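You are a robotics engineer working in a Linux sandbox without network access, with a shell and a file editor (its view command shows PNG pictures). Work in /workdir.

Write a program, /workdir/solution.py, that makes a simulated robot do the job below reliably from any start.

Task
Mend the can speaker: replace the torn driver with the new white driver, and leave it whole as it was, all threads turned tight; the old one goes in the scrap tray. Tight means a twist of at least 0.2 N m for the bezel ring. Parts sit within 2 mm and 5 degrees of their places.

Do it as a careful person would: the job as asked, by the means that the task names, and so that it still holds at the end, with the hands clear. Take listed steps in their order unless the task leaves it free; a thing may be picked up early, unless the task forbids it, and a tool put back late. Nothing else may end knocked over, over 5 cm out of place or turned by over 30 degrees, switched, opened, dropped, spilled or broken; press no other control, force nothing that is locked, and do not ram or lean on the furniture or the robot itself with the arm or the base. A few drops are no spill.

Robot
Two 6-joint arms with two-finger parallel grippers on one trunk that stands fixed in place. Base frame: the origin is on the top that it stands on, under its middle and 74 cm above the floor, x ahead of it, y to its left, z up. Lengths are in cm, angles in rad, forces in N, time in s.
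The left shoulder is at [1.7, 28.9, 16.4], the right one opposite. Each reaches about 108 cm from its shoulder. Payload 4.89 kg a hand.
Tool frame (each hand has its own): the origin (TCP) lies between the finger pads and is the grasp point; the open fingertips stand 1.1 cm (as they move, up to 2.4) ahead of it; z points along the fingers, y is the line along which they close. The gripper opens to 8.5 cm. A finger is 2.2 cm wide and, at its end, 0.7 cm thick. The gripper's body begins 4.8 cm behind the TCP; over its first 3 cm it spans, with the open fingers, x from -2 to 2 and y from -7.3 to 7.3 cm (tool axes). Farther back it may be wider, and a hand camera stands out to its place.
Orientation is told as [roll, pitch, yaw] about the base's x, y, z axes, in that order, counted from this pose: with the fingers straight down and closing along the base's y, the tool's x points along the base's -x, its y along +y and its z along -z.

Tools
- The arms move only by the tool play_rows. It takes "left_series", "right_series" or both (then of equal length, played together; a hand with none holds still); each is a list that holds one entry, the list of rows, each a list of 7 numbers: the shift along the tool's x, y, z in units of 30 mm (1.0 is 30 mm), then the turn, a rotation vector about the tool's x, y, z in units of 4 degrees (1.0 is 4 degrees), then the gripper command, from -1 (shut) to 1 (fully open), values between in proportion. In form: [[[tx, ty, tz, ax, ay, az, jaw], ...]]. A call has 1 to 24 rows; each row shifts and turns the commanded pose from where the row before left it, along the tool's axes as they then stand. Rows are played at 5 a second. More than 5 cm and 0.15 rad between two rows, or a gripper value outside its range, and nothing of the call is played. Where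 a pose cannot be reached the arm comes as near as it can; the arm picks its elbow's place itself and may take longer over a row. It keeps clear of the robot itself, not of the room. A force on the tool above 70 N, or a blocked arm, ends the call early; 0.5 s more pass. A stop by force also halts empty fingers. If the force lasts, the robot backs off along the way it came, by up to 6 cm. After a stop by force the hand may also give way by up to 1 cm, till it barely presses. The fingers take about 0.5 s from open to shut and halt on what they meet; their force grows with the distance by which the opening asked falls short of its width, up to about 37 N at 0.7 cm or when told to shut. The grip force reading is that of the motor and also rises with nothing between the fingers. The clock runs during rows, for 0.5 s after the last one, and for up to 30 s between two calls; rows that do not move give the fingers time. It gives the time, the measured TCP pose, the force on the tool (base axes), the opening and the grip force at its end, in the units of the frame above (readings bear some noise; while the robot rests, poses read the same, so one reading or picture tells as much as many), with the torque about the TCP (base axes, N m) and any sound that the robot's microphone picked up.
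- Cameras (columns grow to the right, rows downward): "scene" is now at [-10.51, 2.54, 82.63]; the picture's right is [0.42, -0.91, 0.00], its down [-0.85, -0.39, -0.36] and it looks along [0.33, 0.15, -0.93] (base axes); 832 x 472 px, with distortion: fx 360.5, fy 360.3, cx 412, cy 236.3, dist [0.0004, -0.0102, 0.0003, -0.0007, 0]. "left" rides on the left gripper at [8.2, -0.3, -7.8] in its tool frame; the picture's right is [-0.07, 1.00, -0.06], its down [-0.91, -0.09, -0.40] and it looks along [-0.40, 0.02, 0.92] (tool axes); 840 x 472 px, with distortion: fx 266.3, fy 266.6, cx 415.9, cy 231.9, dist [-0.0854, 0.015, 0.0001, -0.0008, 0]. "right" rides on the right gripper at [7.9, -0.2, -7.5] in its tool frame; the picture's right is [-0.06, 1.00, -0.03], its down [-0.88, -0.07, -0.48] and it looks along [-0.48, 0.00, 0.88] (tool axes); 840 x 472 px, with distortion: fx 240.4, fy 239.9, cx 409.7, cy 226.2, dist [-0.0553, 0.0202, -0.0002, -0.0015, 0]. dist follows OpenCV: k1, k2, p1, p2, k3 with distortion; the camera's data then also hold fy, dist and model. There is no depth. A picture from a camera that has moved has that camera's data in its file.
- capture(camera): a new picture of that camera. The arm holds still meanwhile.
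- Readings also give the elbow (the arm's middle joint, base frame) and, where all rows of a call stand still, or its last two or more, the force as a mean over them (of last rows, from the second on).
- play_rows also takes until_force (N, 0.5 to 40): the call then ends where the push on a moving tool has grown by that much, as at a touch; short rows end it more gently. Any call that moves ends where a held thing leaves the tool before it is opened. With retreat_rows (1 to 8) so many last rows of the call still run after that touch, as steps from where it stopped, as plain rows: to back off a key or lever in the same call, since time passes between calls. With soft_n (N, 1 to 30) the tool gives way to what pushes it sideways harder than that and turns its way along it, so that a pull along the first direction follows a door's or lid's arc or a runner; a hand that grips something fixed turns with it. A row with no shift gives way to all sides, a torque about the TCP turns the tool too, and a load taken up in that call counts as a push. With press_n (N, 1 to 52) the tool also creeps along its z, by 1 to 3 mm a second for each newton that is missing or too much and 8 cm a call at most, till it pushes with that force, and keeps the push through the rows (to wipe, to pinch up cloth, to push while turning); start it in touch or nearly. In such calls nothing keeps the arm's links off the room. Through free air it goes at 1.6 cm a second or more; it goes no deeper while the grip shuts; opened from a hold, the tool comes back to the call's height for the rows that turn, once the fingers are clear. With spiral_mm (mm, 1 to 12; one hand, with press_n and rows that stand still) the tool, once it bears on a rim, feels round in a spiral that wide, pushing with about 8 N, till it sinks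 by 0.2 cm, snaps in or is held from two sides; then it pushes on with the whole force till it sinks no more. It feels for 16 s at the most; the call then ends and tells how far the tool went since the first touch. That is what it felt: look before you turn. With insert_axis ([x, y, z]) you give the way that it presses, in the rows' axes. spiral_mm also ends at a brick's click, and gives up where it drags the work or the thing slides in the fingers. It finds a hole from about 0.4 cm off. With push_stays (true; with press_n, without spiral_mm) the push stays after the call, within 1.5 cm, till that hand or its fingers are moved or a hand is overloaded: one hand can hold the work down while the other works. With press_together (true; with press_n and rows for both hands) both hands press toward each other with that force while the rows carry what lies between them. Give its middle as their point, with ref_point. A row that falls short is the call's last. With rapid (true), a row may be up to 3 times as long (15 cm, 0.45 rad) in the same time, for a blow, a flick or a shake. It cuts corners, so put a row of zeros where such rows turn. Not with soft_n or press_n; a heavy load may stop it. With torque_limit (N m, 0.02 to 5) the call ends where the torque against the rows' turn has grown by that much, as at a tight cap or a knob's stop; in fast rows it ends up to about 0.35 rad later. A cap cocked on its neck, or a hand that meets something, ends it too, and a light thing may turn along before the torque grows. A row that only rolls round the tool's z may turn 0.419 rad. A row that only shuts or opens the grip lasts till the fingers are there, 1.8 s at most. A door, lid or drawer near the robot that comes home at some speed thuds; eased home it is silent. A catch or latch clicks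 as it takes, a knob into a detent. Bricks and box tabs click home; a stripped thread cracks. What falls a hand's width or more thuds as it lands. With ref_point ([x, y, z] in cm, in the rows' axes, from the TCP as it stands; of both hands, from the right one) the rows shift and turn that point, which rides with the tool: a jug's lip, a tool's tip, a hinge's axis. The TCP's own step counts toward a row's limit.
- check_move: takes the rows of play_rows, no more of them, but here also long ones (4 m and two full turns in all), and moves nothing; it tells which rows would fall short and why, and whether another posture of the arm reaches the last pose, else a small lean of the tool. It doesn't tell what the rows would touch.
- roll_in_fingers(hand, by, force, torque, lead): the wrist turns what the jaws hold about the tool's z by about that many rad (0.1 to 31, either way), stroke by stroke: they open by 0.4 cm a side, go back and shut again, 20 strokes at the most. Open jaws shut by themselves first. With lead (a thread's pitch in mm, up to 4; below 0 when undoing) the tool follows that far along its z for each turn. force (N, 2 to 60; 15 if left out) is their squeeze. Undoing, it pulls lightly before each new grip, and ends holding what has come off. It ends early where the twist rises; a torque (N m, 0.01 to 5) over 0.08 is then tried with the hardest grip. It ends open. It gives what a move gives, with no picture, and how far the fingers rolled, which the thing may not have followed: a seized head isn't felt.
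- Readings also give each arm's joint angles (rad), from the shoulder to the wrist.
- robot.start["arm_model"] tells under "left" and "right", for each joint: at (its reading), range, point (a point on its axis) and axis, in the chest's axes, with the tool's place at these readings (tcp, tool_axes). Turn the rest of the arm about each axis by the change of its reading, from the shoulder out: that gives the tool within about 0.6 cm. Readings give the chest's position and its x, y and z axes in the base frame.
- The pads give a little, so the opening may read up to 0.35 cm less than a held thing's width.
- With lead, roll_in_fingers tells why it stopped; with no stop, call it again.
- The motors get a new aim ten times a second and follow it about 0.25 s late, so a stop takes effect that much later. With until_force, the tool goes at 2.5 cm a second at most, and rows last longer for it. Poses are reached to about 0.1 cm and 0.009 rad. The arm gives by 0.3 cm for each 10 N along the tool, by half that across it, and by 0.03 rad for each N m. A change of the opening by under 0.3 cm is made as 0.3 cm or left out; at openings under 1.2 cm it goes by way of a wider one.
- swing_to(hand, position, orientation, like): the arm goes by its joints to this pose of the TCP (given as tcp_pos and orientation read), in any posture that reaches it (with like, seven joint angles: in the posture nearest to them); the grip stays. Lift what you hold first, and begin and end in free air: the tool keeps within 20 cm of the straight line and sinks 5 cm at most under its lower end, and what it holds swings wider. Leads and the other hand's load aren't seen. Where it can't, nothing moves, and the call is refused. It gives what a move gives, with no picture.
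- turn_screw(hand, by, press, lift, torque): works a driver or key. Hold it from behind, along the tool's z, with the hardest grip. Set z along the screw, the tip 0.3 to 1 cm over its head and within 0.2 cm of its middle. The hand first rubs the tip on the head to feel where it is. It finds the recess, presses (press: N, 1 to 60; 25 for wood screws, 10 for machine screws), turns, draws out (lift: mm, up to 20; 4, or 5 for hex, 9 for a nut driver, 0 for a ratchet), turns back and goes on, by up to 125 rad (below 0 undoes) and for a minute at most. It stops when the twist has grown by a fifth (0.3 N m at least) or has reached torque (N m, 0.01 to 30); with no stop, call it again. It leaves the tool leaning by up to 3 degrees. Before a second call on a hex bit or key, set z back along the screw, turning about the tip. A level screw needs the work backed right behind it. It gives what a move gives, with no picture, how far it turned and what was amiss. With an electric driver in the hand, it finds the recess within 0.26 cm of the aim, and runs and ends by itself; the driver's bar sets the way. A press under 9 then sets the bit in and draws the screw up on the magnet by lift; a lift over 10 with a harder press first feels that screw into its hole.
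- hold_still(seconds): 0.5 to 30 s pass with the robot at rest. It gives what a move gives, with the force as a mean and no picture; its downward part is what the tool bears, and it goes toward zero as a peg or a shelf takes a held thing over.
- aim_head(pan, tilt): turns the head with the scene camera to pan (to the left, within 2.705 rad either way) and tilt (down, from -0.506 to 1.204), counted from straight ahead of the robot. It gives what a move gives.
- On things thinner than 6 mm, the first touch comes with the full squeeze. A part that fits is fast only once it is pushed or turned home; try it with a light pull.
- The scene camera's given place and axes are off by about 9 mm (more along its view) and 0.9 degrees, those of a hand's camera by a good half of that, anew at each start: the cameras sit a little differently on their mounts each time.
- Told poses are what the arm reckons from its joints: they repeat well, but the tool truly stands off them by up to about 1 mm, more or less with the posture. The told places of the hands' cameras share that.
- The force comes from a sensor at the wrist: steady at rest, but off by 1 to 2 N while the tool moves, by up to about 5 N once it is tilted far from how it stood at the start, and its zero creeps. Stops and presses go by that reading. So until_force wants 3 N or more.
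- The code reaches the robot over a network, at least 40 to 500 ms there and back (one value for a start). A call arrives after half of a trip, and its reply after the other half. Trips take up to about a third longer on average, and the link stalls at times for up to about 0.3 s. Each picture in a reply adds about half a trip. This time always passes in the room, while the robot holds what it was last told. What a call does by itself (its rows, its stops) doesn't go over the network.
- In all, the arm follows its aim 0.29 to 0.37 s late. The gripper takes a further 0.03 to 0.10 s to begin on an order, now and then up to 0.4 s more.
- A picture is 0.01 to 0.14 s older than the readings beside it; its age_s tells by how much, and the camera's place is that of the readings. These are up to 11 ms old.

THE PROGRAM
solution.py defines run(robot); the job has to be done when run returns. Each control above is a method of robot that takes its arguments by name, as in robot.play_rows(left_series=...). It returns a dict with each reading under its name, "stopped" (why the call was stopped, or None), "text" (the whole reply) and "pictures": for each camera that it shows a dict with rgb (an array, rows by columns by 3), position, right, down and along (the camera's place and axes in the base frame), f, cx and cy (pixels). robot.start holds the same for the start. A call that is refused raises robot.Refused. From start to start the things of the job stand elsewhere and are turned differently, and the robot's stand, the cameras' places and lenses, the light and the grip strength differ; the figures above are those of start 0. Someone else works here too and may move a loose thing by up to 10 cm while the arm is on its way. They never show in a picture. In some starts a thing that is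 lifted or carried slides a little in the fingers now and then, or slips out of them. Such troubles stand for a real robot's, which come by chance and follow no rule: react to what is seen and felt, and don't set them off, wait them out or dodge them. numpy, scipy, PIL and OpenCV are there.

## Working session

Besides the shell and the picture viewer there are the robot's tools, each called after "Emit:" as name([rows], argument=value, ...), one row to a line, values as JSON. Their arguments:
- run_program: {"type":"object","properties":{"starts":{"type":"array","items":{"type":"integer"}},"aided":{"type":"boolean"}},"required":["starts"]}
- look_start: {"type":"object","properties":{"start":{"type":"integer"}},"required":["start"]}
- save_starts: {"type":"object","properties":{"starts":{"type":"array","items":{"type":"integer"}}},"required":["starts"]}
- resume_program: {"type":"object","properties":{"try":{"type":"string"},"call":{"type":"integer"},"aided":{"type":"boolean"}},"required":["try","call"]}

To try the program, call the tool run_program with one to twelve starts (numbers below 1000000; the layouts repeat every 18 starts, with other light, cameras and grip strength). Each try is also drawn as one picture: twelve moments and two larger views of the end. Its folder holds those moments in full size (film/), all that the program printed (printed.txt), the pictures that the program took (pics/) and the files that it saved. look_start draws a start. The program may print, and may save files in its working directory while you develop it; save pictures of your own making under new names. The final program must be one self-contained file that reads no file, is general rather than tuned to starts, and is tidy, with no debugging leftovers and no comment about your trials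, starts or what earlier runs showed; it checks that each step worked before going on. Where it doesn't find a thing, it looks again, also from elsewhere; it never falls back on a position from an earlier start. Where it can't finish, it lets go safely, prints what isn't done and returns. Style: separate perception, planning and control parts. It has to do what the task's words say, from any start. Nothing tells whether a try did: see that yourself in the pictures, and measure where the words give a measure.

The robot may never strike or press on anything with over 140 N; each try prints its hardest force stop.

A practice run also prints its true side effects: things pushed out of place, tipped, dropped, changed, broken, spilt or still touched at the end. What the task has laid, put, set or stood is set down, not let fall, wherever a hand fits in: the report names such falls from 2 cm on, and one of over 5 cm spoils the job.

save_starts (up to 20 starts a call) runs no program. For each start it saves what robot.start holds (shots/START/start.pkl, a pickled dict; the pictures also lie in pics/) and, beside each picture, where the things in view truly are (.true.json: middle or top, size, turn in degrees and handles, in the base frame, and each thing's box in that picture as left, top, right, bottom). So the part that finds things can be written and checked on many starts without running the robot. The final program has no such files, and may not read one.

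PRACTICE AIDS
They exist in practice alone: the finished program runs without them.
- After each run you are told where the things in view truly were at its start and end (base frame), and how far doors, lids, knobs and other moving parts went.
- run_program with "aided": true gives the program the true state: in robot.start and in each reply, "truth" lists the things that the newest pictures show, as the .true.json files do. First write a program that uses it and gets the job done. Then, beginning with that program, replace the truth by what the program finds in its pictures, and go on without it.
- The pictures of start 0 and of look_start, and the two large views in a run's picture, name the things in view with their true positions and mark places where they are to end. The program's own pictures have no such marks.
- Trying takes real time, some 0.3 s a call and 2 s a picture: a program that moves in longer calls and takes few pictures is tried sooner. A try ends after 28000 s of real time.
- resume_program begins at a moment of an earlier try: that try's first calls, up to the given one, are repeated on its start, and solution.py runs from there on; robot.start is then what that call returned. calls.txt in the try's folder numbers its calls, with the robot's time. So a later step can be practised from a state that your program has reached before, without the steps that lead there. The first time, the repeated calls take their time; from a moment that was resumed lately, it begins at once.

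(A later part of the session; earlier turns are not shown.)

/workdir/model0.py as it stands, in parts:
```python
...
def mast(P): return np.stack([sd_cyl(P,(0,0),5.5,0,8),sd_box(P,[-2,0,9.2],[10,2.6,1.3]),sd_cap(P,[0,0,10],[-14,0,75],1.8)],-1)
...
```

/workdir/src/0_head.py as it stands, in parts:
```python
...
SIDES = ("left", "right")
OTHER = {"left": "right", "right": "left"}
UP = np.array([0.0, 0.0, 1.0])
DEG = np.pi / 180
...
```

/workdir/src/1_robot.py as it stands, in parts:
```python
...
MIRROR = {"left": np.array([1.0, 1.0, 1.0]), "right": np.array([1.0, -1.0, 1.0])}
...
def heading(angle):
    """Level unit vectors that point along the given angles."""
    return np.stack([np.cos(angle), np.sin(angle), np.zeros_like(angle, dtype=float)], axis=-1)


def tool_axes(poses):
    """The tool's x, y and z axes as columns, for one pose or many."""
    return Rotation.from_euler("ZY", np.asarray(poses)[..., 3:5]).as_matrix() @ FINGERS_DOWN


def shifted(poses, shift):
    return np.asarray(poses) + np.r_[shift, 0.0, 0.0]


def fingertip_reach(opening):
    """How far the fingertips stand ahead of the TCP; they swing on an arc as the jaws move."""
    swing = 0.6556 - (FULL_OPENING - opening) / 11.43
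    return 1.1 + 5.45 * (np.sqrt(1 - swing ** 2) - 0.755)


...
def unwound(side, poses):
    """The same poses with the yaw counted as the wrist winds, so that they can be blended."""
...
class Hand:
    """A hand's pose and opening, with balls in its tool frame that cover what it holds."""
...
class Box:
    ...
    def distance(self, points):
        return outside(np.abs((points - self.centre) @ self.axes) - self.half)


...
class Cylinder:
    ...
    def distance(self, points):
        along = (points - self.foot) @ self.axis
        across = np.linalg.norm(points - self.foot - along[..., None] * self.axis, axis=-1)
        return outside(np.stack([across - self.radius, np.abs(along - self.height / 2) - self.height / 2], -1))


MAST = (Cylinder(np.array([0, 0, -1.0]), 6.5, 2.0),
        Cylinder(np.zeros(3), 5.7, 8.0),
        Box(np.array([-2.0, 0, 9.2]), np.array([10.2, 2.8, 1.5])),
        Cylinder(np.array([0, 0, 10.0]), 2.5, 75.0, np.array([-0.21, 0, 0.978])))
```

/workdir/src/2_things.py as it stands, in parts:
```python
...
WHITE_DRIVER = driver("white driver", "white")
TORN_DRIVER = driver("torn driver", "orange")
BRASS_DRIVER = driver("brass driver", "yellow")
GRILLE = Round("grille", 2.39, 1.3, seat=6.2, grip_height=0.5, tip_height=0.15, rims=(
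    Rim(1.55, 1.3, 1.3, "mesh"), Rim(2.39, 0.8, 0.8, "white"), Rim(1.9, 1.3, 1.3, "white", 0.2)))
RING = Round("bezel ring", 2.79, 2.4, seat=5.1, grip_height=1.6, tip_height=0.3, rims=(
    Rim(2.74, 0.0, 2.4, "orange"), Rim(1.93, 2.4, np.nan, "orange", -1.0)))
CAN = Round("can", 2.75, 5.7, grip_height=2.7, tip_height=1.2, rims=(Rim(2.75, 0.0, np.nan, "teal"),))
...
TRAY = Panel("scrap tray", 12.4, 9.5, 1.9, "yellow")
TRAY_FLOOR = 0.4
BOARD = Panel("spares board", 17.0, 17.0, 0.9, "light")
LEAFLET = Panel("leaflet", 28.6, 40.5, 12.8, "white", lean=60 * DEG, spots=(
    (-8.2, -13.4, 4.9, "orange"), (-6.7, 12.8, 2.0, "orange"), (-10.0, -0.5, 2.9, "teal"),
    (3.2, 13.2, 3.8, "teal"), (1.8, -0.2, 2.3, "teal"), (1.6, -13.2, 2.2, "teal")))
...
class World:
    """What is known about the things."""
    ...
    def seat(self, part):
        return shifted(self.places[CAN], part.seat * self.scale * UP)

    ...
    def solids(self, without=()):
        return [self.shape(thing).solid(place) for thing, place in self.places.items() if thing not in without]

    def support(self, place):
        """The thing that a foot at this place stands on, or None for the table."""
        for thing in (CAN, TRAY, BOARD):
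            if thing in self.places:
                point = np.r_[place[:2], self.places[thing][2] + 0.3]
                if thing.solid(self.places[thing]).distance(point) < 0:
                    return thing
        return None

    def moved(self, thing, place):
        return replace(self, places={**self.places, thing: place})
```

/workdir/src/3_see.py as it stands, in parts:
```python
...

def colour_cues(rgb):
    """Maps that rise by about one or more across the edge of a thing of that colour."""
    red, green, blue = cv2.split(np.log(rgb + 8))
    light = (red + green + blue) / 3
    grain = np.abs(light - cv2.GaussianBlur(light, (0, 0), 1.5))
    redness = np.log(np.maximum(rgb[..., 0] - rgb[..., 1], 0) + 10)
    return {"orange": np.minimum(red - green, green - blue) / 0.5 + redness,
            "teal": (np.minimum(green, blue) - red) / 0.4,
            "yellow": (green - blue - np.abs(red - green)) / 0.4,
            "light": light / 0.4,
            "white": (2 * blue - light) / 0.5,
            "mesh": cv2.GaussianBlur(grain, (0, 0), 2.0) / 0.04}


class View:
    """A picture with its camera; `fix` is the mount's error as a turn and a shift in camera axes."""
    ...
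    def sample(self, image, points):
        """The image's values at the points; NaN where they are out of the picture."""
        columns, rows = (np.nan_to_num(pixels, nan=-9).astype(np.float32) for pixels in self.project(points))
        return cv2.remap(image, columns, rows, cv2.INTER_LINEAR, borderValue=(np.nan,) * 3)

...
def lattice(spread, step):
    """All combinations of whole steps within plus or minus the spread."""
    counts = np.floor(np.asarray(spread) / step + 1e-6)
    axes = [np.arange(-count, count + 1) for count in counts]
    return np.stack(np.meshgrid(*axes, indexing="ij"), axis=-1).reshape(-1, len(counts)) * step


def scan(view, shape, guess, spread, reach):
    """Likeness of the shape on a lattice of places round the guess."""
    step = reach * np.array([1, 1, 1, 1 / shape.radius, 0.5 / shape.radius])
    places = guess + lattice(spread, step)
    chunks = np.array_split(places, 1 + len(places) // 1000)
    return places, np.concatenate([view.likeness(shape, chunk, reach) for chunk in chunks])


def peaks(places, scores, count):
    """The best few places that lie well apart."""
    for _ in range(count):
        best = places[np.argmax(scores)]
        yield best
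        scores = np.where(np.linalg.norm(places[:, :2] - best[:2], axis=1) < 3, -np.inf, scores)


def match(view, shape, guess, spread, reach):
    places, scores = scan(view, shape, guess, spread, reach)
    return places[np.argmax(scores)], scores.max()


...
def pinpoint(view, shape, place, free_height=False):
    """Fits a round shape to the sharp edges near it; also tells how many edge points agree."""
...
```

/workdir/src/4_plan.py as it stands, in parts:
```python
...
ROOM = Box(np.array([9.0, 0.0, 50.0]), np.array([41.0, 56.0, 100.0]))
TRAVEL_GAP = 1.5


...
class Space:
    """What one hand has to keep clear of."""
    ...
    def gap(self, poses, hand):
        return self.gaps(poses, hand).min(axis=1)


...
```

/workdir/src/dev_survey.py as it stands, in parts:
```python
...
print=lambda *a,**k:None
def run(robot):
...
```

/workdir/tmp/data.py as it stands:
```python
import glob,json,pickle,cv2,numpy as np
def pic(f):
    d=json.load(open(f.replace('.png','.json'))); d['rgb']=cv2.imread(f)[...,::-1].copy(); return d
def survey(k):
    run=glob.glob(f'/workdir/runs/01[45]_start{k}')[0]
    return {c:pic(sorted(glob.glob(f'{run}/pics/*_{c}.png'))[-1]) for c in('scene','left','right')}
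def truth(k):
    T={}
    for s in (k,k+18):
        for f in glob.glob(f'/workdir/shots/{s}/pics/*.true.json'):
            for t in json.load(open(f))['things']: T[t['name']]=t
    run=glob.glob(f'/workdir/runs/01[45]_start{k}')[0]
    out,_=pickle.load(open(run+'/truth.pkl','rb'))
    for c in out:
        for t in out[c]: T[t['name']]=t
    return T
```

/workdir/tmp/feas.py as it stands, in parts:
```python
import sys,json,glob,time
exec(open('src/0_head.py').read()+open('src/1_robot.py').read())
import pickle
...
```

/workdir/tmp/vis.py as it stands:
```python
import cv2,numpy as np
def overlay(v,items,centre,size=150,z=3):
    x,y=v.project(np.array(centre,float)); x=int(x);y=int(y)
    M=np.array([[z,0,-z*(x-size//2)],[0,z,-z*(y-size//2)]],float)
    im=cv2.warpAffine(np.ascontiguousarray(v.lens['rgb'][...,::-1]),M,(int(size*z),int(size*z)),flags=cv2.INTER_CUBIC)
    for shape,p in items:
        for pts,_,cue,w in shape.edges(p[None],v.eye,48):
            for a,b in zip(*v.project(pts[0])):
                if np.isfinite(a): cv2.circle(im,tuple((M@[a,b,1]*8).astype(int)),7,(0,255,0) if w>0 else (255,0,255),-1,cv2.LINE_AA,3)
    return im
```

View /workdir/tmp/a.png

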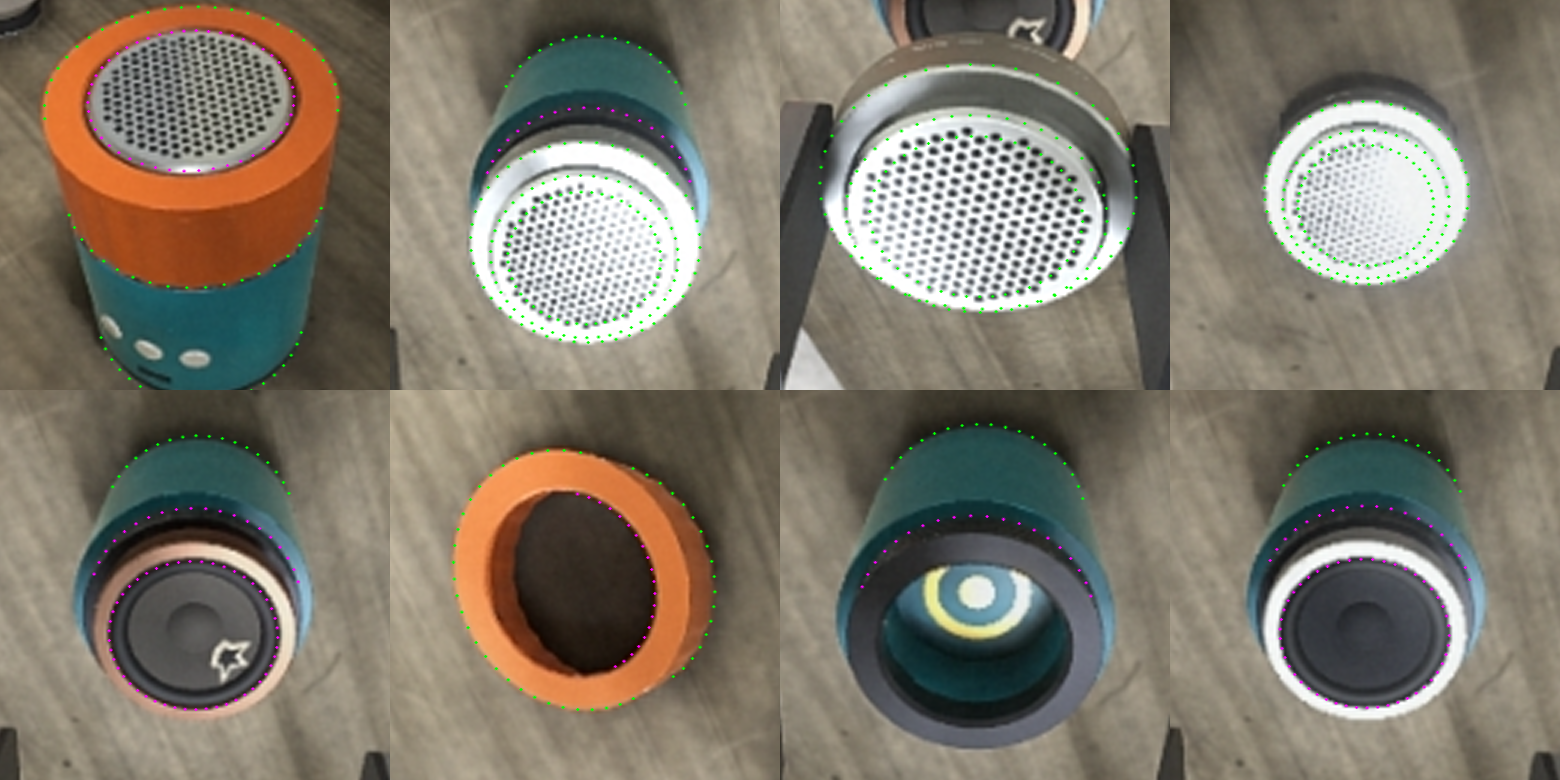

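```bash
cd /workdir; cat >> src/3_see.py <<'E'
def look(view, shape, place, spread=1.0, free_height=False):
    """The shape's exact place if it shows near the given one, else None."""
    if isinstance(shape, Panel):
        place, score = match(view, shape, place, [spread, spread, 0, 0.1, 0], 0.3)
        return place if score > LIKELY else None
    place, score = match(view, shape, place, [spread, spread, spread * free_height, 0, 0], 0.16)
    return pinpoint(view, shape, place, free_height)[0] if score > LIKELY else None


def find(views, shape, guess, spread, taken=()):
    """Searches an area, except where solids stand, and blends the views that show the shape."""
    flat = isinstance(shape, Panel)
    coarse, fine = (1.2, 0.45) if flat else (0.3, 0.2)
    nearby = [2.4, 2.4, 0, flat * 1.4 / shape.radius, 0.07]
    best_score, best_fits = CERTAIN[shape.name] if shape.name in CERTAIN else 0.6, None
    for view in views:
        places, scores = scan(view, shape, guess, spread, coarse)
        for solid in taken:
            scores[solid.distance(places[:, :3] + UP) < 1.0] = -1
        for place in peaks(places, scores, 1 if flat else 3):
            fits = [match(other, shape, place, nearby, fine) for other in views]
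            if max(score for _, score in fits) > best_score:
                best_score, best_fits = max(score for _, score in fits), fits
    if best_fits is None:
        return None
    return np.mean([place for place, score in best_fits if score > 0.75 * best_score], axis=0)


def find_leaflet(view, table):
    """The leaflet stands facing the work, either beyond it or behind the mast."""
    for x, yaw in ((38.0, 0.0), (-20.0, np.pi)):
        place = find([view], LEAFLET, np.array([x, 0, table, yaw, 1]), [15, 25, 0, 0.6, 0])
        if place is not None:
            return place
    return None


def find_front_edge(views, world):
    """The table's front edge as [x at y = 0, slope]: the clearest line beyond all that stands on it."""
    lines = np.array([35.0, 0.0]) + lattice([25, 0.4], np.array([0.5, 0.02]))
    for thing, place in world.places.items():
        lines = lines[lines @ [1, place[1]] > min(place[0] + 0.6 * thing.radius, 55)]
    ys = np.linspace(-35, 35, 60)
    points = np.stack(np.broadcast_arrays(lines[:, :1] + lines[:, 1:] * ys, ys, world.table), axis=-1)
    contrast = 0
    for view in views:
        before, beyond = (np.log(view.sample(view.rgb, points + [step, 0, 0]) + 8) for step in (-1.5, 1.5))
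        change = np.nan_to_num(before - beyond)
        tint = change - 0.75 * change.mean(axis=-1, keepdims=True)
        contrast += np.linalg.norm(np.median(tint, axis=1), axis=-1)
    return lines[np.argmax(contrast)]


def find_on_table(views, world, thing):
    """Searches the whole table for a thing."""
    shape = world.shape(thing)
    if isinstance(shape, Panel):
        return find(views, shape, np.array([15, 0, world.table, 0, 1]), [24, 45, 0, np.pi / 2, 0])
    taken = [*MAST, *world.solids(without=(thing, TRAY, BOARD))]
    place = find(views, shape, np.array([15, 0, world.table + 0.3, 0, world.scale]), [24, 45, 0, 0, 0], taken)
    return None if place is None else world.standing(place)


def solve_mount(sightings, top, scale):
    """A hand camera's mount error, with the speaker's top and scale, from sightings of that top.

    A sighting is the camera's told place and axes and the top as seen in these axes at scale 1.
    """
    def misfit(unknown):
        turn, shift = Rotation.from_rotvec(unknown[:3]).as_matrix(), unknown[3:6]
        terms = [unknown[:3] / 0.008, shift / 0.5, [(unknown[8] - top[2]) / 2, (unknown[9] - scale) / 0.1]]
        for eye, axes, seen in sightings:
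            error = ((unknown[6:9] - eye) @ axes - shift) @ turn - unknown[9] * seen
            depth_error = seen * (error @ seen) / (seen @ seen)
            terms.append((error - 0.75 * depth_error) / (0.002 * np.linalg.norm(seen)))
        return np.concatenate(terms)

    result = least_squares(misfit, np.r_[np.zeros(6), top, scale], loss="soft_l1").x
    return result[:6], result[6:9], result[9]


E
python3 - <<'E'
s=open('src/3_see.py').read()
s=s.replace('''def colour_cues''','''LIKELY = 0.4
CERTAIN = {"leaflet": 0.25}


def colour_cues''',1)
open('src/3_see.py','w').write(s)
s=open('src/2_things.py').read()
s=s.replace('''    def support(self, place):
        """The thing that a foot at this place stands on, or None for the table."""
        for thing in (CAN, TRAY, BOARD):''','''    def support(self, place, among=(CAN, TRAY, BOARD)):
        """The thing that a foot at this place stands on, or None for the table."""
        for thing in among:''')
s=s.replace('''    def moved(self''','''    def standing(self, spot):
        """The place of a part that stands at this spot, on the table or on what lies there."""
        rise = {None: 0.0, TRAY: TRAY_FLOOR, BOARD: BOARD.height}[self.support(spot, (TRAY, BOARD))]
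        return np.array([spot[0], spot[1], self.table + rise, 0.0, self.scale])

    def moved(self''')
open('src/2_things.py','w').write(s)
s=open('src/1_robot.py').read()
s=s.replace('''    return np.asarray(poses) + np.r_[shift, 0.0, 0.0]''','''    return poses + np.asarray(shift) @ np.eye(3, 5)''')
open('src/1_robot.py','w').write(s)
s=open('src/4_plan.py').read()
s=s.replace('''TRAVEL_GAP = 1.5
''','''REST = {side: np.array([30.0, 16.0 * MIRROR[side][1], 36.0, 0.0, 0.5]) for side in SIDES}
TRAVEL_GAP, GRASP_GAP = 1.5, 0.55
YAWS = np.arange(-180, 180, 10) * DEG
PART_TILTS = np.array([0, 12, -12, 24, -24, 35]) * DEG
CAN_TILTS = np.array([62, 52, 40]) * DEG
TURNING_TILT = -20 * DEG
''')
s+='''def grasp_poses(part, place, yaws, tilt):
    """Poses in which the pads lie on the part and the fingertips stay above what is under it."""
    scale = place[4]
    room = (part.grip_height - part.tip_height) * scale - 1.1 * abs(np.sin(tilt))
    ahead = fingertip_reach(2 * part.radius * scale) - np.clip(room / np.cos(tilt), 0.35, 1.1)
    poses = np.stack(np.broadcast_arrays(*place[:3] + part.grip_height * scale * UP, yaws, tilt), axis=-1)
    return shifted(poses, -ahead * tool_axes(poses)[..., 2])


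def approach(part, poses):
    """The way in to a grasp: a pose to look from, one just clear of the part, and the grasp."""
    if part is CAN:
        back = -tool_axes(poses)[..., 2]
        return [shifted(poses, 8 * back), shifted(poses, 5 * back), poses]
    return [shifted(poses, 5.5 * UP + 2.5 * heading(poses[..., 3])), shifted(poses, 3.3 * UP), poses]


def clear_opening(part, scale):
    return 2 * part.radius * scale + 1.4


def load_balls(shape, place, pose):
    """Balls in the tool frame that cover a round thing held in the given pose."""
    ring = (shape.radius * place[4] - 0.7) * heading(np.arange(8) * np.pi / 4)
    points = np.vstack([ring + height * UP for height in (0.7, shape.height * place[4] - 0.7)])
    return np.c_[(place[:3] + points - pose[:3]) @ tool_axes(pose), np.full(len(points), 0.9)]


def grasp_costs(world, side, part, place, tilt):
    """How cramped the grasp is at each of YAWS, with the other arm at rest; inf where it is blocked."""
    space = Space(side, -np.inf, world.solids(without=(part, world.support(place))), Hand(REST[OTHER[side]]))
    hand = Hand(REST[side], clear_opening(part, world.scale))
    lookout, near, grasp = approach(part, grasp_poses(part, place, YAWS, tilt))
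    gaps = space.gap(np.vstack([lookout, near, (near + grasp) / 2, grasp]), hand).reshape(4, -1).min(axis=0)
    return np.where(gaps > GRASP_GAP, 1 / np.clip(gaps, GRASP_GAP, 2.5), np.inf)


@dataclass
class Carry:
    """How one hand takes a part and where it leaves it."""
    side: str
    tilt: float
    yaw_from: float
    yaw_to: float
    target: np.ndarray
    cost: float


def carry_options(world, part, target, side, pose, tilt, held):
    """The best pair of yaws for one hand, tilt and target."""
    source = pose if held else world.place(part)
    wound_from, wound_to = (unwound(side, grasp_poses(part, np.r_[place[:3], 0, world.scale], YAWS, tilt))[:, 3]
                            for place in (source, target))
    cost_from = 0.25 * np.abs(wound_from - pose[3])
    if not held:
        cost_from += grasp_costs(world, side, part, source, tilt)
    turn = np.abs(wound_from[:, None] - wound_to)
    costs = cost_from[:, None] + grasp_costs(world, side, part, target, tilt)
    costs += np.where(turn < 0.01, 0, np.inf) if part is CAN else 0.3 * turn
    i, j = np.unravel_index(np.argmin(costs), costs.shape)
    return Carry(side, tilt, wound_from[i], wound_to[j], target, costs[i, j])


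def plan_carry(world, part, targets, poses, held=False):
    """The easiest way to bring the part to one of the targets, which come in order of preference."""
    best = None
    for rank, target in enumerate(targets):
        for side, pose in poses.items():
            for order, tilt in enumerate([pose[4]] if held else CAN_TILTS if part is CAN else PART_TILTS):
                handicap = 0.05 * rank + 0.9 * order + 0.015 * np.linalg.norm(pose[:3] - target[:3])
                if best is None or handicap + 0.4 < best.cost:
                    carry = carry_options(world, part, target, side, pose, tilt, held)
                    carry.cost += handicap
                    if carry.cost < (np.inf if best is None else best.cost):
                        best = carry
    return best


def free_spots(world, part, near, gap):
    """Places on the bare table or well inside the board where the part can stand, nearest first."""
    points = np.array([17.0, 0.0, world.table + 0.3]) + lattice([16, 28, 0], np.array([2.0, 2.0, 1.0]))
    radius = part.radius * world.scale
    free = points[:, 0] + radius + 2.5 < world.front_edge[0] + world.front_edge[1] * points[:, 1]
    for solid in (*MAST, *world.solids(without=(part, BOARD))):
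        free &= solid.distance(points) > radius + gap
    if BOARD in world.places:
        board = BOARD.solid(world.places[BOARD])
        beyond = replace(board, half=board.half + 20 * UP).distance(points)
        free &= (beyond if part is CAN else np.abs(beyond)) > radius + 0.8
    order = np.argsort(np.linalg.norm(points[free, :2] - near[:2], axis=1))
    return [world.standing(point) for point in points[free][order]]


def tray_spots(world):
    tray = world.places[TRAY]
    return [world.standing(tray[:3] + along * heading(tray[3])) for along in (0, -1.2, 1.2, -2.4, 2.4)]


@dataclass
class Vise:
    """One hand holds the can from the side while the other turns the ring between two yaws."""
    holder: str
    tilt: float
    yaw: float
    low: float
    high: float
    cost: float


def longest_run(flags):
    """First and last index of the longest run of true flags."""
    bounds = np.flatnonzero(np.diff(np.r_[False, flags, False])).reshape(-1, 2)
    first, end = max(bounds, key=lambda run: run[1] - run[0], default=(0, 1))
    return first, end - 1


def plan_vise(world):
    options = []
    for holder in SIDES:
        for tilt in CAN_TILTS[:2]:
            costs = grasp_costs(world, holder, CAN, world.place(CAN), tilt)
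            for yaw, cost in zip(YAWS[np.isfinite(costs)], costs[np.isfinite(costs)]):
                hold = Hand(grasp_poses(CAN, world.place(CAN), yaw, tilt), 2 * CAN.radius * world.scale)
                space = Space(OTHER[holder], world.table, world.solids(without=(CAN,)), hold)
                poses = grasp_poses(RING, world.seat(RING), yaw + np.arange(-60, 61, 5) * DEG, TURNING_TILT)
                hand = Hand(poses[0], clear_opening(RING, world.scale))
                gaps = np.minimum(space.gap(poses, hand), space.gap(shifted(poses, 4.5 * UP), hand))
                low, high = poses[list(longest_run(gaps > 0.8)), 3]
                if high - low > 39 * DEG:
                    options.append(Vise(holder, tilt, yaw, low, high, cost + 1 / (high - low)))
    return min(options, key=lambda vise: vise.cost, default=None)


E
open('src/4_plan.py','w').write(s)
E

```

```text
  File "<stdin>", line 33
    s+='''def grasp_poses(part, place, yaws, tilt):
       ^
SyntaxError: unterminated triple-quoted string literal (detected at line 165)
bash: syntax error near unexpected token `'src/4_plan.py','w''
bash: `open('src/4_plan.py','w').write(s)'
```

```bash
cd /workdir; d=$(ls -td /tmp/bash_jobs.*/* | sed -n 2p); ls $d; grep -c "def look" src/3_see.py; grep -rl "def plan_vise" /tmp/bash_jobs.* 2>/dev/null | head
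```

```text
cal.py
cal2.py
ex0.py
kin.py
lib0.py
m0.py
model0.py
mos.py
pics
runs
shots
solution.py
src
start0
t1.py
tmp
1
```

```bash
cd /workdir; cat > rep.py <<'EOF'
def rep(f,*pairs):
    s=open(f).read()
    for a,b in zip(pairs[::2],pairs[1::2]):
        assert s.count(a)==1,(s.count(a),a)
        s=s.replace(a,b)
    open(f,'w').write(s)
EOF
python3 - <<'EOF'
from rep import rep
rep('src/3_see.py','def colour_cues','LIKELY = 0.4\nCERTAIN = {"leaflet": 0.25}\n\n\ndef colour_cues')
rep('src/2_things.py','def support(self, place):','def support(self, place, among=(CAN, TRAY, BOARD)):','for thing in (CAN, TRAY, BOARD):','for thing in among:',
'    def moved(self','''    def standing(self, spot):
        """The place of a part that stands at this spot, on the table or on what lies there."""
        rise = {None: 0.0, TRAY: TRAY_FLOOR, BOARD: BOARD.height}[self.support(spot, (TRAY, BOARD))]
        return np.array([spot[0], spot[1], self.table + rise, 0.0, self.scale])

    def moved(self''')
rep('src/1_robot.py','np.asarray(poses) + np.r_[shift, 0.0, 0.0]','poses + np.asarray(shift) @ np.eye(3, 5)')
rep('src/4_plan.py','TRAVEL_GAP = 1.5\n','''REST = {side: np.array([30.0, 16.0 * MIRROR[side][1], 36.0, 0.0, 0.5]) for side in SIDES}
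TRAVEL_GAP, GRASP_GAP = 1.5, 0.55
YAWS = np.arange(-180, 180, 10) * DEG
PART_TILTS = np.array([0, 12, -12, 24, -24, 35]) * DEG
CAN_TILTS = np.array([62, 52, 40]) * DEG
TURNING_TILT = -20 * DEG
''')
EOF
cat > src/4b_grasp.py <<'EOF'
def grasp_poses(part, place, yaws, tilt):
    """Poses in which the pads lie on the part and the fingertips stay above what is under it."""
    scale = place[4]
    room = (part.grip_height - part.tip_height) * scale - 1.1 * abs(np.sin(tilt))
    ahead = fingertip_reach(2 * part.radius * scale) - np.clip(room / np.cos(tilt), 0.35, 1.1)
    poses = np.stack(np.broadcast_arrays(*place[:3] + part.grip_height * scale * UP, yaws, tilt), axis=-1)
    return shifted(poses, -ahead * tool_axes(poses)[..., 2])


def approach(part, poses):
    """The way in to a grasp: a pose to look from, one just clear of the part, and the grasp."""
    if part is CAN:
        back = -tool_axes(poses)[..., 2]
        return [shifted(poses, 8 * back), shifted(poses, 5 * back), poses]
    return [shifted(poses, 5.5 * UP + 2.5 * heading(poses[..., 3])), shifted(poses, 3.3 * UP), poses]


def clear_opening(part, scale):
    return 2 * part.radius * scale + 1.4


def load_balls(shape, place, pose):
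    """Balls in the tool frame that cover a round thing held in the given pose."""
    ring = (shape.radius * place[4] - 0.7) * heading(np.arange(8) * np.pi / 4)
    points = np.vstack([ring + height * UP for height in (0.7, shape.height * place[4] - 0.7)])
    return np.c_[(place[:3] + points - pose[:3]) @ tool_axes(pose), np.full(len(points), 0.9)]


def grasp_costs(world, side, part, place, tilt):
    """How cramped the grasp is at each of YAWS, with the other arm at rest; inf where it is blocked."""
    space = Space(side, -np.inf, world.solids(without=(part, world.support(place))), Hand(REST[OTHER[side]]))
    hand = Hand(REST[side], clear_opening(part, world.scale))
    lookout, near, grasp = approach(part, grasp_poses(part, place, YAWS, tilt))
    gaps = space.gap(np.vstack([lookout, near, (near + grasp) / 2, grasp]), hand).reshape(4, -1).min(axis=0)
    return np.where(gaps > GRASP_GAP, 1 / np.clip(gaps, GRASP_GAP, 2.5), np.inf)


@dataclass
class Carry:
    """How one hand takes a part and where it leaves it."""
    side: str
    tilt: float
    yaw_from: float
    yaw_to: float
    target: np.ndarray
    cost: float


def best_yaws(world, part, target, side, pose, tilt, held):
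    """The carry with the best pair of yaws for one hand, tilt and target."""
    source = pose if held else world.place(part)
    wound_from, wound_to = (unwound(side, grasp_poses(part, np.r_[place[:3], 0, world.scale], YAWS, tilt))[:, 3]
                            for place in (source, target))
    cost_from = (0.5 if held else 0.15) * np.abs(wound_from - pose[3])
    if not held:
        cost_from += grasp_costs(world, side, part, source, tilt)
    turn = np.abs(wound_from[:, None] - wound_to)
    costs = cost_from[:, None] + grasp_costs(world, side, part, target, tilt)
    costs += np.where(turn < 0.01, 0, np.inf) if part is CAN else 0.3 * turn
    i, j = np.unravel_index(np.argmin(costs), costs.shape)
    return Carry(side, tilt, wound_from[i], wound_to[j], target, costs[i, j])


def plan_carry(world, part, targets, poses, held=False):
    """The easiest way to bring the part to one of the targets, which come in order of preference."""
    best = None
    for rank, target in enumerate(targets):
        for side, pose in poses.items():
            for order, tilt in enumerate([pose[4]] if held else CAN_TILTS if part is CAN else PART_TILTS):
                handicap = 0.05 * rank + 0.9 * order + 0.015 * np.linalg.norm(pose[:3] - target[:3])
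                if best is None or handicap + 0.4 < best.cost:
                    carry = best_yaws(world, part, target, side, pose, tilt, held)
                    carry.cost += handicap
                    if carry.cost < (np.inf if best is None else best.cost):
                        best = carry
    return best


def free_spots(world, part, near, gap):
    """Places on the bare table or well inside the board where the part can stand, nearest first."""
    points = np.array([17.0, 0.0, world.table + 0.3]) + lattice([16, 28, 0], np.array([2.0, 2.0, 1.0]))
    radius = part.radius * world.scale
    free = points[:, 0] + radius + 2.5 < world.front_edge[0] + world.front_edge[1] * points[:, 1]
    for solid in (*MAST, *world.solids(without=(part, BOARD))):
        free &= solid.distance(points) > radius + gap
    if BOARD in world.places:
        board = BOARD.solid(world.places[BOARD])
        beyond = replace(board, half=board.half + 20 * UP).distance(points)
        free &= (beyond if part is CAN else np.abs(beyond)) > radius + 0.8
    order = np.argsort(np.linalg.norm(points[free, :2] - near[:2], axis=1))
    return [world.standing(point) for point in points[free][order]]


def tray_spots(world):
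    tray = world.places[TRAY]
    return [world.standing(tray[:3] + along * heading(tray[3])) for along in (0, -1.2, 1.2, -2.4, 2.4)]


@dataclass
class Vise:
    """One hand holds the can from the side while the other turns the ring between two yaws."""
    holder: str
    tilt: float
    yaw: float
    low: float
    high: float
    cost: float


def longest_run(flags):
    """First and last index of the longest run of true flags."""
    bounds = np.flatnonzero(np.diff(np.r_[False, flags, False])).reshape(-1, 2)
    first, end = max(bounds, key=lambda run: run[1] - run[0], default=(0, 1))
    return [first, end - 1]


def plan_vise(world):
    options = []
    for holder in SIDES:
        for tilt in CAN_TILTS[:2]:
            costs = grasp_costs(world, holder, CAN, world.place(CAN), tilt)
            for yaw, cost in zip(YAWS[np.isfinite(costs)], costs[np.isfinite(costs)]):
                hold = Hand(grasp_poses(CAN, world.place(CAN), yaw, tilt), 2 * CAN.radius * world.scale)
                space = Space(OTHER[holder], world.table, world.solids(without=(CAN,)), hold)
                poses = grasp_poses(RING, world.seat(RING), yaw + np.arange(-60, 61, 5) * DEG, TURNING_TILT)
                hand = Hand(poses[0], clear_opening(RING, world.scale))
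                gaps = np.minimum(space.gap(poses, hand), space.gap(shifted(poses, 4.5 * UP), hand))
                low, high = poses[longest_run(gaps > GRASP_GAP), 3]
                if high - low > 39 * DEG:
                    options.append(Vise(holder, tilt, yaw, low, high, cost + 1 / (high - low)))
    return min(options, key=lambda vise: vise.cost, default=None)


EOF
cat > tmp/load.py <<'EOF'
import sys,time,glob; sys.path[:0]=['/workdir/tmp','/workdir']
from data import *
from mos import mos
from vis import overlay
for _f in sorted(glob.glob('/workdir/src/[0-9]*.py')): exec(compile(open(_f).read(),_f,'exec'))
np.set_printoptions(precision=2,suppress=True,linewidth=200)
EOF
cat > tmp/t.py <<'EOF'
exec(open('tmp/load.py').read())
Ws={}
for k in range(18):
    T=truth(k); V=[View(p) for c,p in survey(k).items()]
    t=time.time(); w=World()
    w.places[LEAFLET]=find_leaflet(V[0],0)
    s=''
    for th,n in ((TRAY,'scrap'),(BOARD,'spares board'),(CAN,'can speaker'),(WHITE_DRIVER,'white driver'),(BRASS_DRIVER,'full-range driver')):
        p=find_on_table(V[1:],w,th)
        if p is None: s+=' |None'; continue
        w.places[th]=p
        s+=' |%s'%((p[:2]-T[n].get('centre',T[n].get('top'))[:2]).round(1) if n in T else '@%s'%p[:2].round(0))
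    w.front_edge=find_front_edge(V,w)
    print(k,s,w.places[WHITE_DRIVER][2],w.front_edge,'%.1f'%(time.time()-t))
    w.scale=T['bezel ring']['size'][0]/5.58; w.table=T['can speaker']['foot_top_z'][0]
    for th in w.places: w.places[th][2]=w.table
    w.places[CAN]=np.r_[T['can speaker']['centre'][:2],w.table,0,w.scale]
    w.places[WHITE_DRIVER]=np.r_[T['white driver']['centre'][:2],T['white driver']['foot_top_z'][0],0,w.scale]
    Ws[k]=(w.table,w.scale,w.front_edge,{t.name:p for t,p in w.places.items()})
pickle.dump(Ws,open('tmp/worlds.pkl','wb'))
EOF
python3 tmp/t.py
cat >> tmp/load.py <<'EOF'
BYNAME={t.name:t for t in (TRAY,BOARD,CAN,WHITE_DRIVER,BRASS_DRIVER,LEAFLET,RING,GRILLE,TORN_DRIVER)}
def world_of(k):
    a,b,c,d=pickle.load(open('/workdir/tmp/worlds.pkl','rb'))[k%18]
    return World(a,b,c,{BYNAME[n]:p for n,p in d.items()})
EOF
cat > tmp/t2.py <<'EOF'
exec(open('tmp/load.py').read())
def sc(c): return 'None' if c is None else '%s t%d %d>%d c%.1f'%(c.side[0],round(c.tilt/DEG),round(c.yaw_from/DEG),round(c.yaw_to/DEG),c.cost)
def sv(v): return 'None' if v is None else '%s t%d y%d [%d %d] c%.1f'%(v.holder[0],round(v.tilt/DEG),round(v.yaw/DEG),round(v.low/DEG),round(v.high/DEG),v.cost)
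for k in range(18):
    w=world_of(k); t=time.time()
    print(k,w.places[CAN][:2],'vise',sv(plan_vise(w)),'| torn',sc(plan_carry(replace(w,stack=[TORN_DRIVER]),TORN_DRIVER,tray_spots(w),REST)),'| white',sc(plan_carry(replace(w,stack=[]),WHITE_DRIVER,[w.seat(WHITE_DRIVER)],REST)),'%.1f'%(time.time()-t))
EOF
python3 tmp/t2.py
```

```text
0  |[-0.7 -0.9] |[-0.5 -0.6] |[-0.6 -0.6] |[-1.  -1.1] |None 0.9 [29.   -0.08] 3.9
1  |[ 0.4 -0.7] |@[  0. -19.] |[ 0.4 -0.1] |[ 0.1 -0.3] |None 0.9 [29.    0.06] 3.9
2  |[0.5 0.8] |[-0.4 -0. ] |[0.1 0.5] |[0.  0.1] |None 0.0 [59.5   0.16] 3.6
3  |[0.3 0.3] |[ 0.  -0.1] |[ 0.1 -0.1] |[ 0.1 -0.1] |@[21. 12.] 0.0 [60.   -0.26] 3.5
4  |[ 0.5 -0.8] |[0.2 0.8] |[0.2 0. ] |[0.  0.5] |None 0.9 [30.    0.04] 4.0
5  |[ 0.6 -1.6] |@[ 14. -22.] |[ 0.2 -1.1] |[ 0.3 -1.1] |@[ 17. -39.] 0.0 [29.5   0.04] 3.9
6  |[ 0.3 -1.1] |[ 0.2 -0.1] |[ 0.3 -0.5] |[ 0.  -0.4] |None 0.0 [34.5   0.12] 3.7
7  |[-0.   0.5] |[-0.7 -1. ] |[-0.5 -0.3] |[-0.6 -0.5] |None 0.9 [56.5  0. ] 3.2
8  |[ 0.2 -0.2] |[-0.  -0.6] |[ 0.1 -0.5] |[ 0.1 -0.4] |None 0.0 [56.5  -0.22] 3.5
9  |[0.3 0.3] |[ 0.4 -0.5] |[0.4 0. ] |[ 0.3 -0.5] |None 0.0 [55.    0.02] 3.6
10  |[ 0.9 -0.7] |[0.8 0.8] |[0.4 0.1] |[0.6 0.6] |None 0.0 [33.   -0.04] 3.9
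11  |[0.5 1.2] |[0.4 0.1] |[0.1 0.6] |[0.3 0.3] |None 0.0 [55.  0.] 3.4
12  |[0.6 0.6] |[ 0.4 -0.3] |[-0.1 -0.5] |[-0.1  0. ] |None 0.9 [52.5  0. ] 3.4
13  |[-0.5  0.2] |[0.1 0.3] |[ 0.4 -0.7] |[-0.1 -0.1] |[-0.4  0.6] 0.9 [33.5  -0.04] 3.8
14  |[ 0.3 -0. ] |[0.2 0.2] |[0.1 0.1] |[-0.1 -0.3] |None 0.9 [30.5  -0.12] 3.7
15  |[-0.1  0.9] |[-0.1  0. ] |[0.  0.6] |[-0.1  0.4] |None 0.0 [58.5  0.1] 3.4
16  |[ 0.1 -0.8] |[-0.  -0.6] |[ 0.2 -0.6] |[ 0.2 -0.4] |None 0.0 [33.5   0.12] 3.7
17  |[0.6 0.3] |[ 0.1 -1.1] |[ 0.  -1.1] |[ 0.1 -0.4] |None 0.0 [58.    0.12] 3.4
0 [12.6 -0.5] vise None | torn l t24 -10>-80 c4.8 | white None 2.5
1 [12.3 -4.3] vise None | torn r t0 0>10 c1.8 | white l t35 0>10 c7.1 1.4
2 [17.2  3. ] vise l t62 y60 [40 80] c2.3 | torn l t0 0>0 c1.5 | white r t0 0>0 c1.4 0.7
3 [20.5 15.4] vise None | torn r t0 10>10 c1.5 | white r t0 0>0 c1.5 0.7
4 [10.4  9.7] vise None | torn l t35 -10>-40 c6.3 | white l t12 80>-70 c3.6 2.6
5 [13.1  2.5] vise None | torn r t24 0>0 c5.5 | white r t0 -10>-10 c1.7 2.7
6 [10.3  5.4] vise None | torn r t0 60>60 c1.9 | white r t35 30>-10 c7.4 1.2
7 [21.1  5.4] vise l t62 y60 [30 90] c1.6 | torn r t0 10>10 c1.4 | white r t12 -80>-80 c3.2 0.7
8 [9.5 8.7] vise None | torn l t12 -90>-10 c3.2 | white r t0 30>60 c1.8 1.4
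9 [ 9.7 -7.3] vise None | torn r t24 -10>50 c5.0 | white l t0 30>-70 c2.1 2.0
10 [19.1  3.4] vise l t62 y60 [40 80] c1.8 | torn r t0 0>0 c1.7 | white l t0 50>50 c1.5 0.9
11 [ 17.  -12.8] vise r t62 y-180 [-215 -145] c1.5 | torn r t35 40>40 c6.1 | white l t0 30>30 c2.2 2.3
12 [13.9  3.3] vise None | torn l t0 0>0 c1.8 | white r t0 0>0 c1.4 0.7
13 [ 2.9 11.5] vise None | torn l t24 -40>-40 c5.8 | white r t35 60>10 c6.6 2.8
14 [10.4  1.4] vise None | torn r t0 190>150 c3.7 | white None 2.0
15 [  8.6 -12.6] vise None | torn l t12 30>70 c3.8 | white l t0 40>20 c2.0 1.5
16 [13.9 -3.5] vise None | torn r t0 0>0 c1.6 | white l t24 30>30 c4.6 1.0
17 [24.  5.] vise r t62 y-70 [-95 -45] c1.9 | torn l t0 0>0 c1.5 | white l t0 50>50 c1.5 0.6
```

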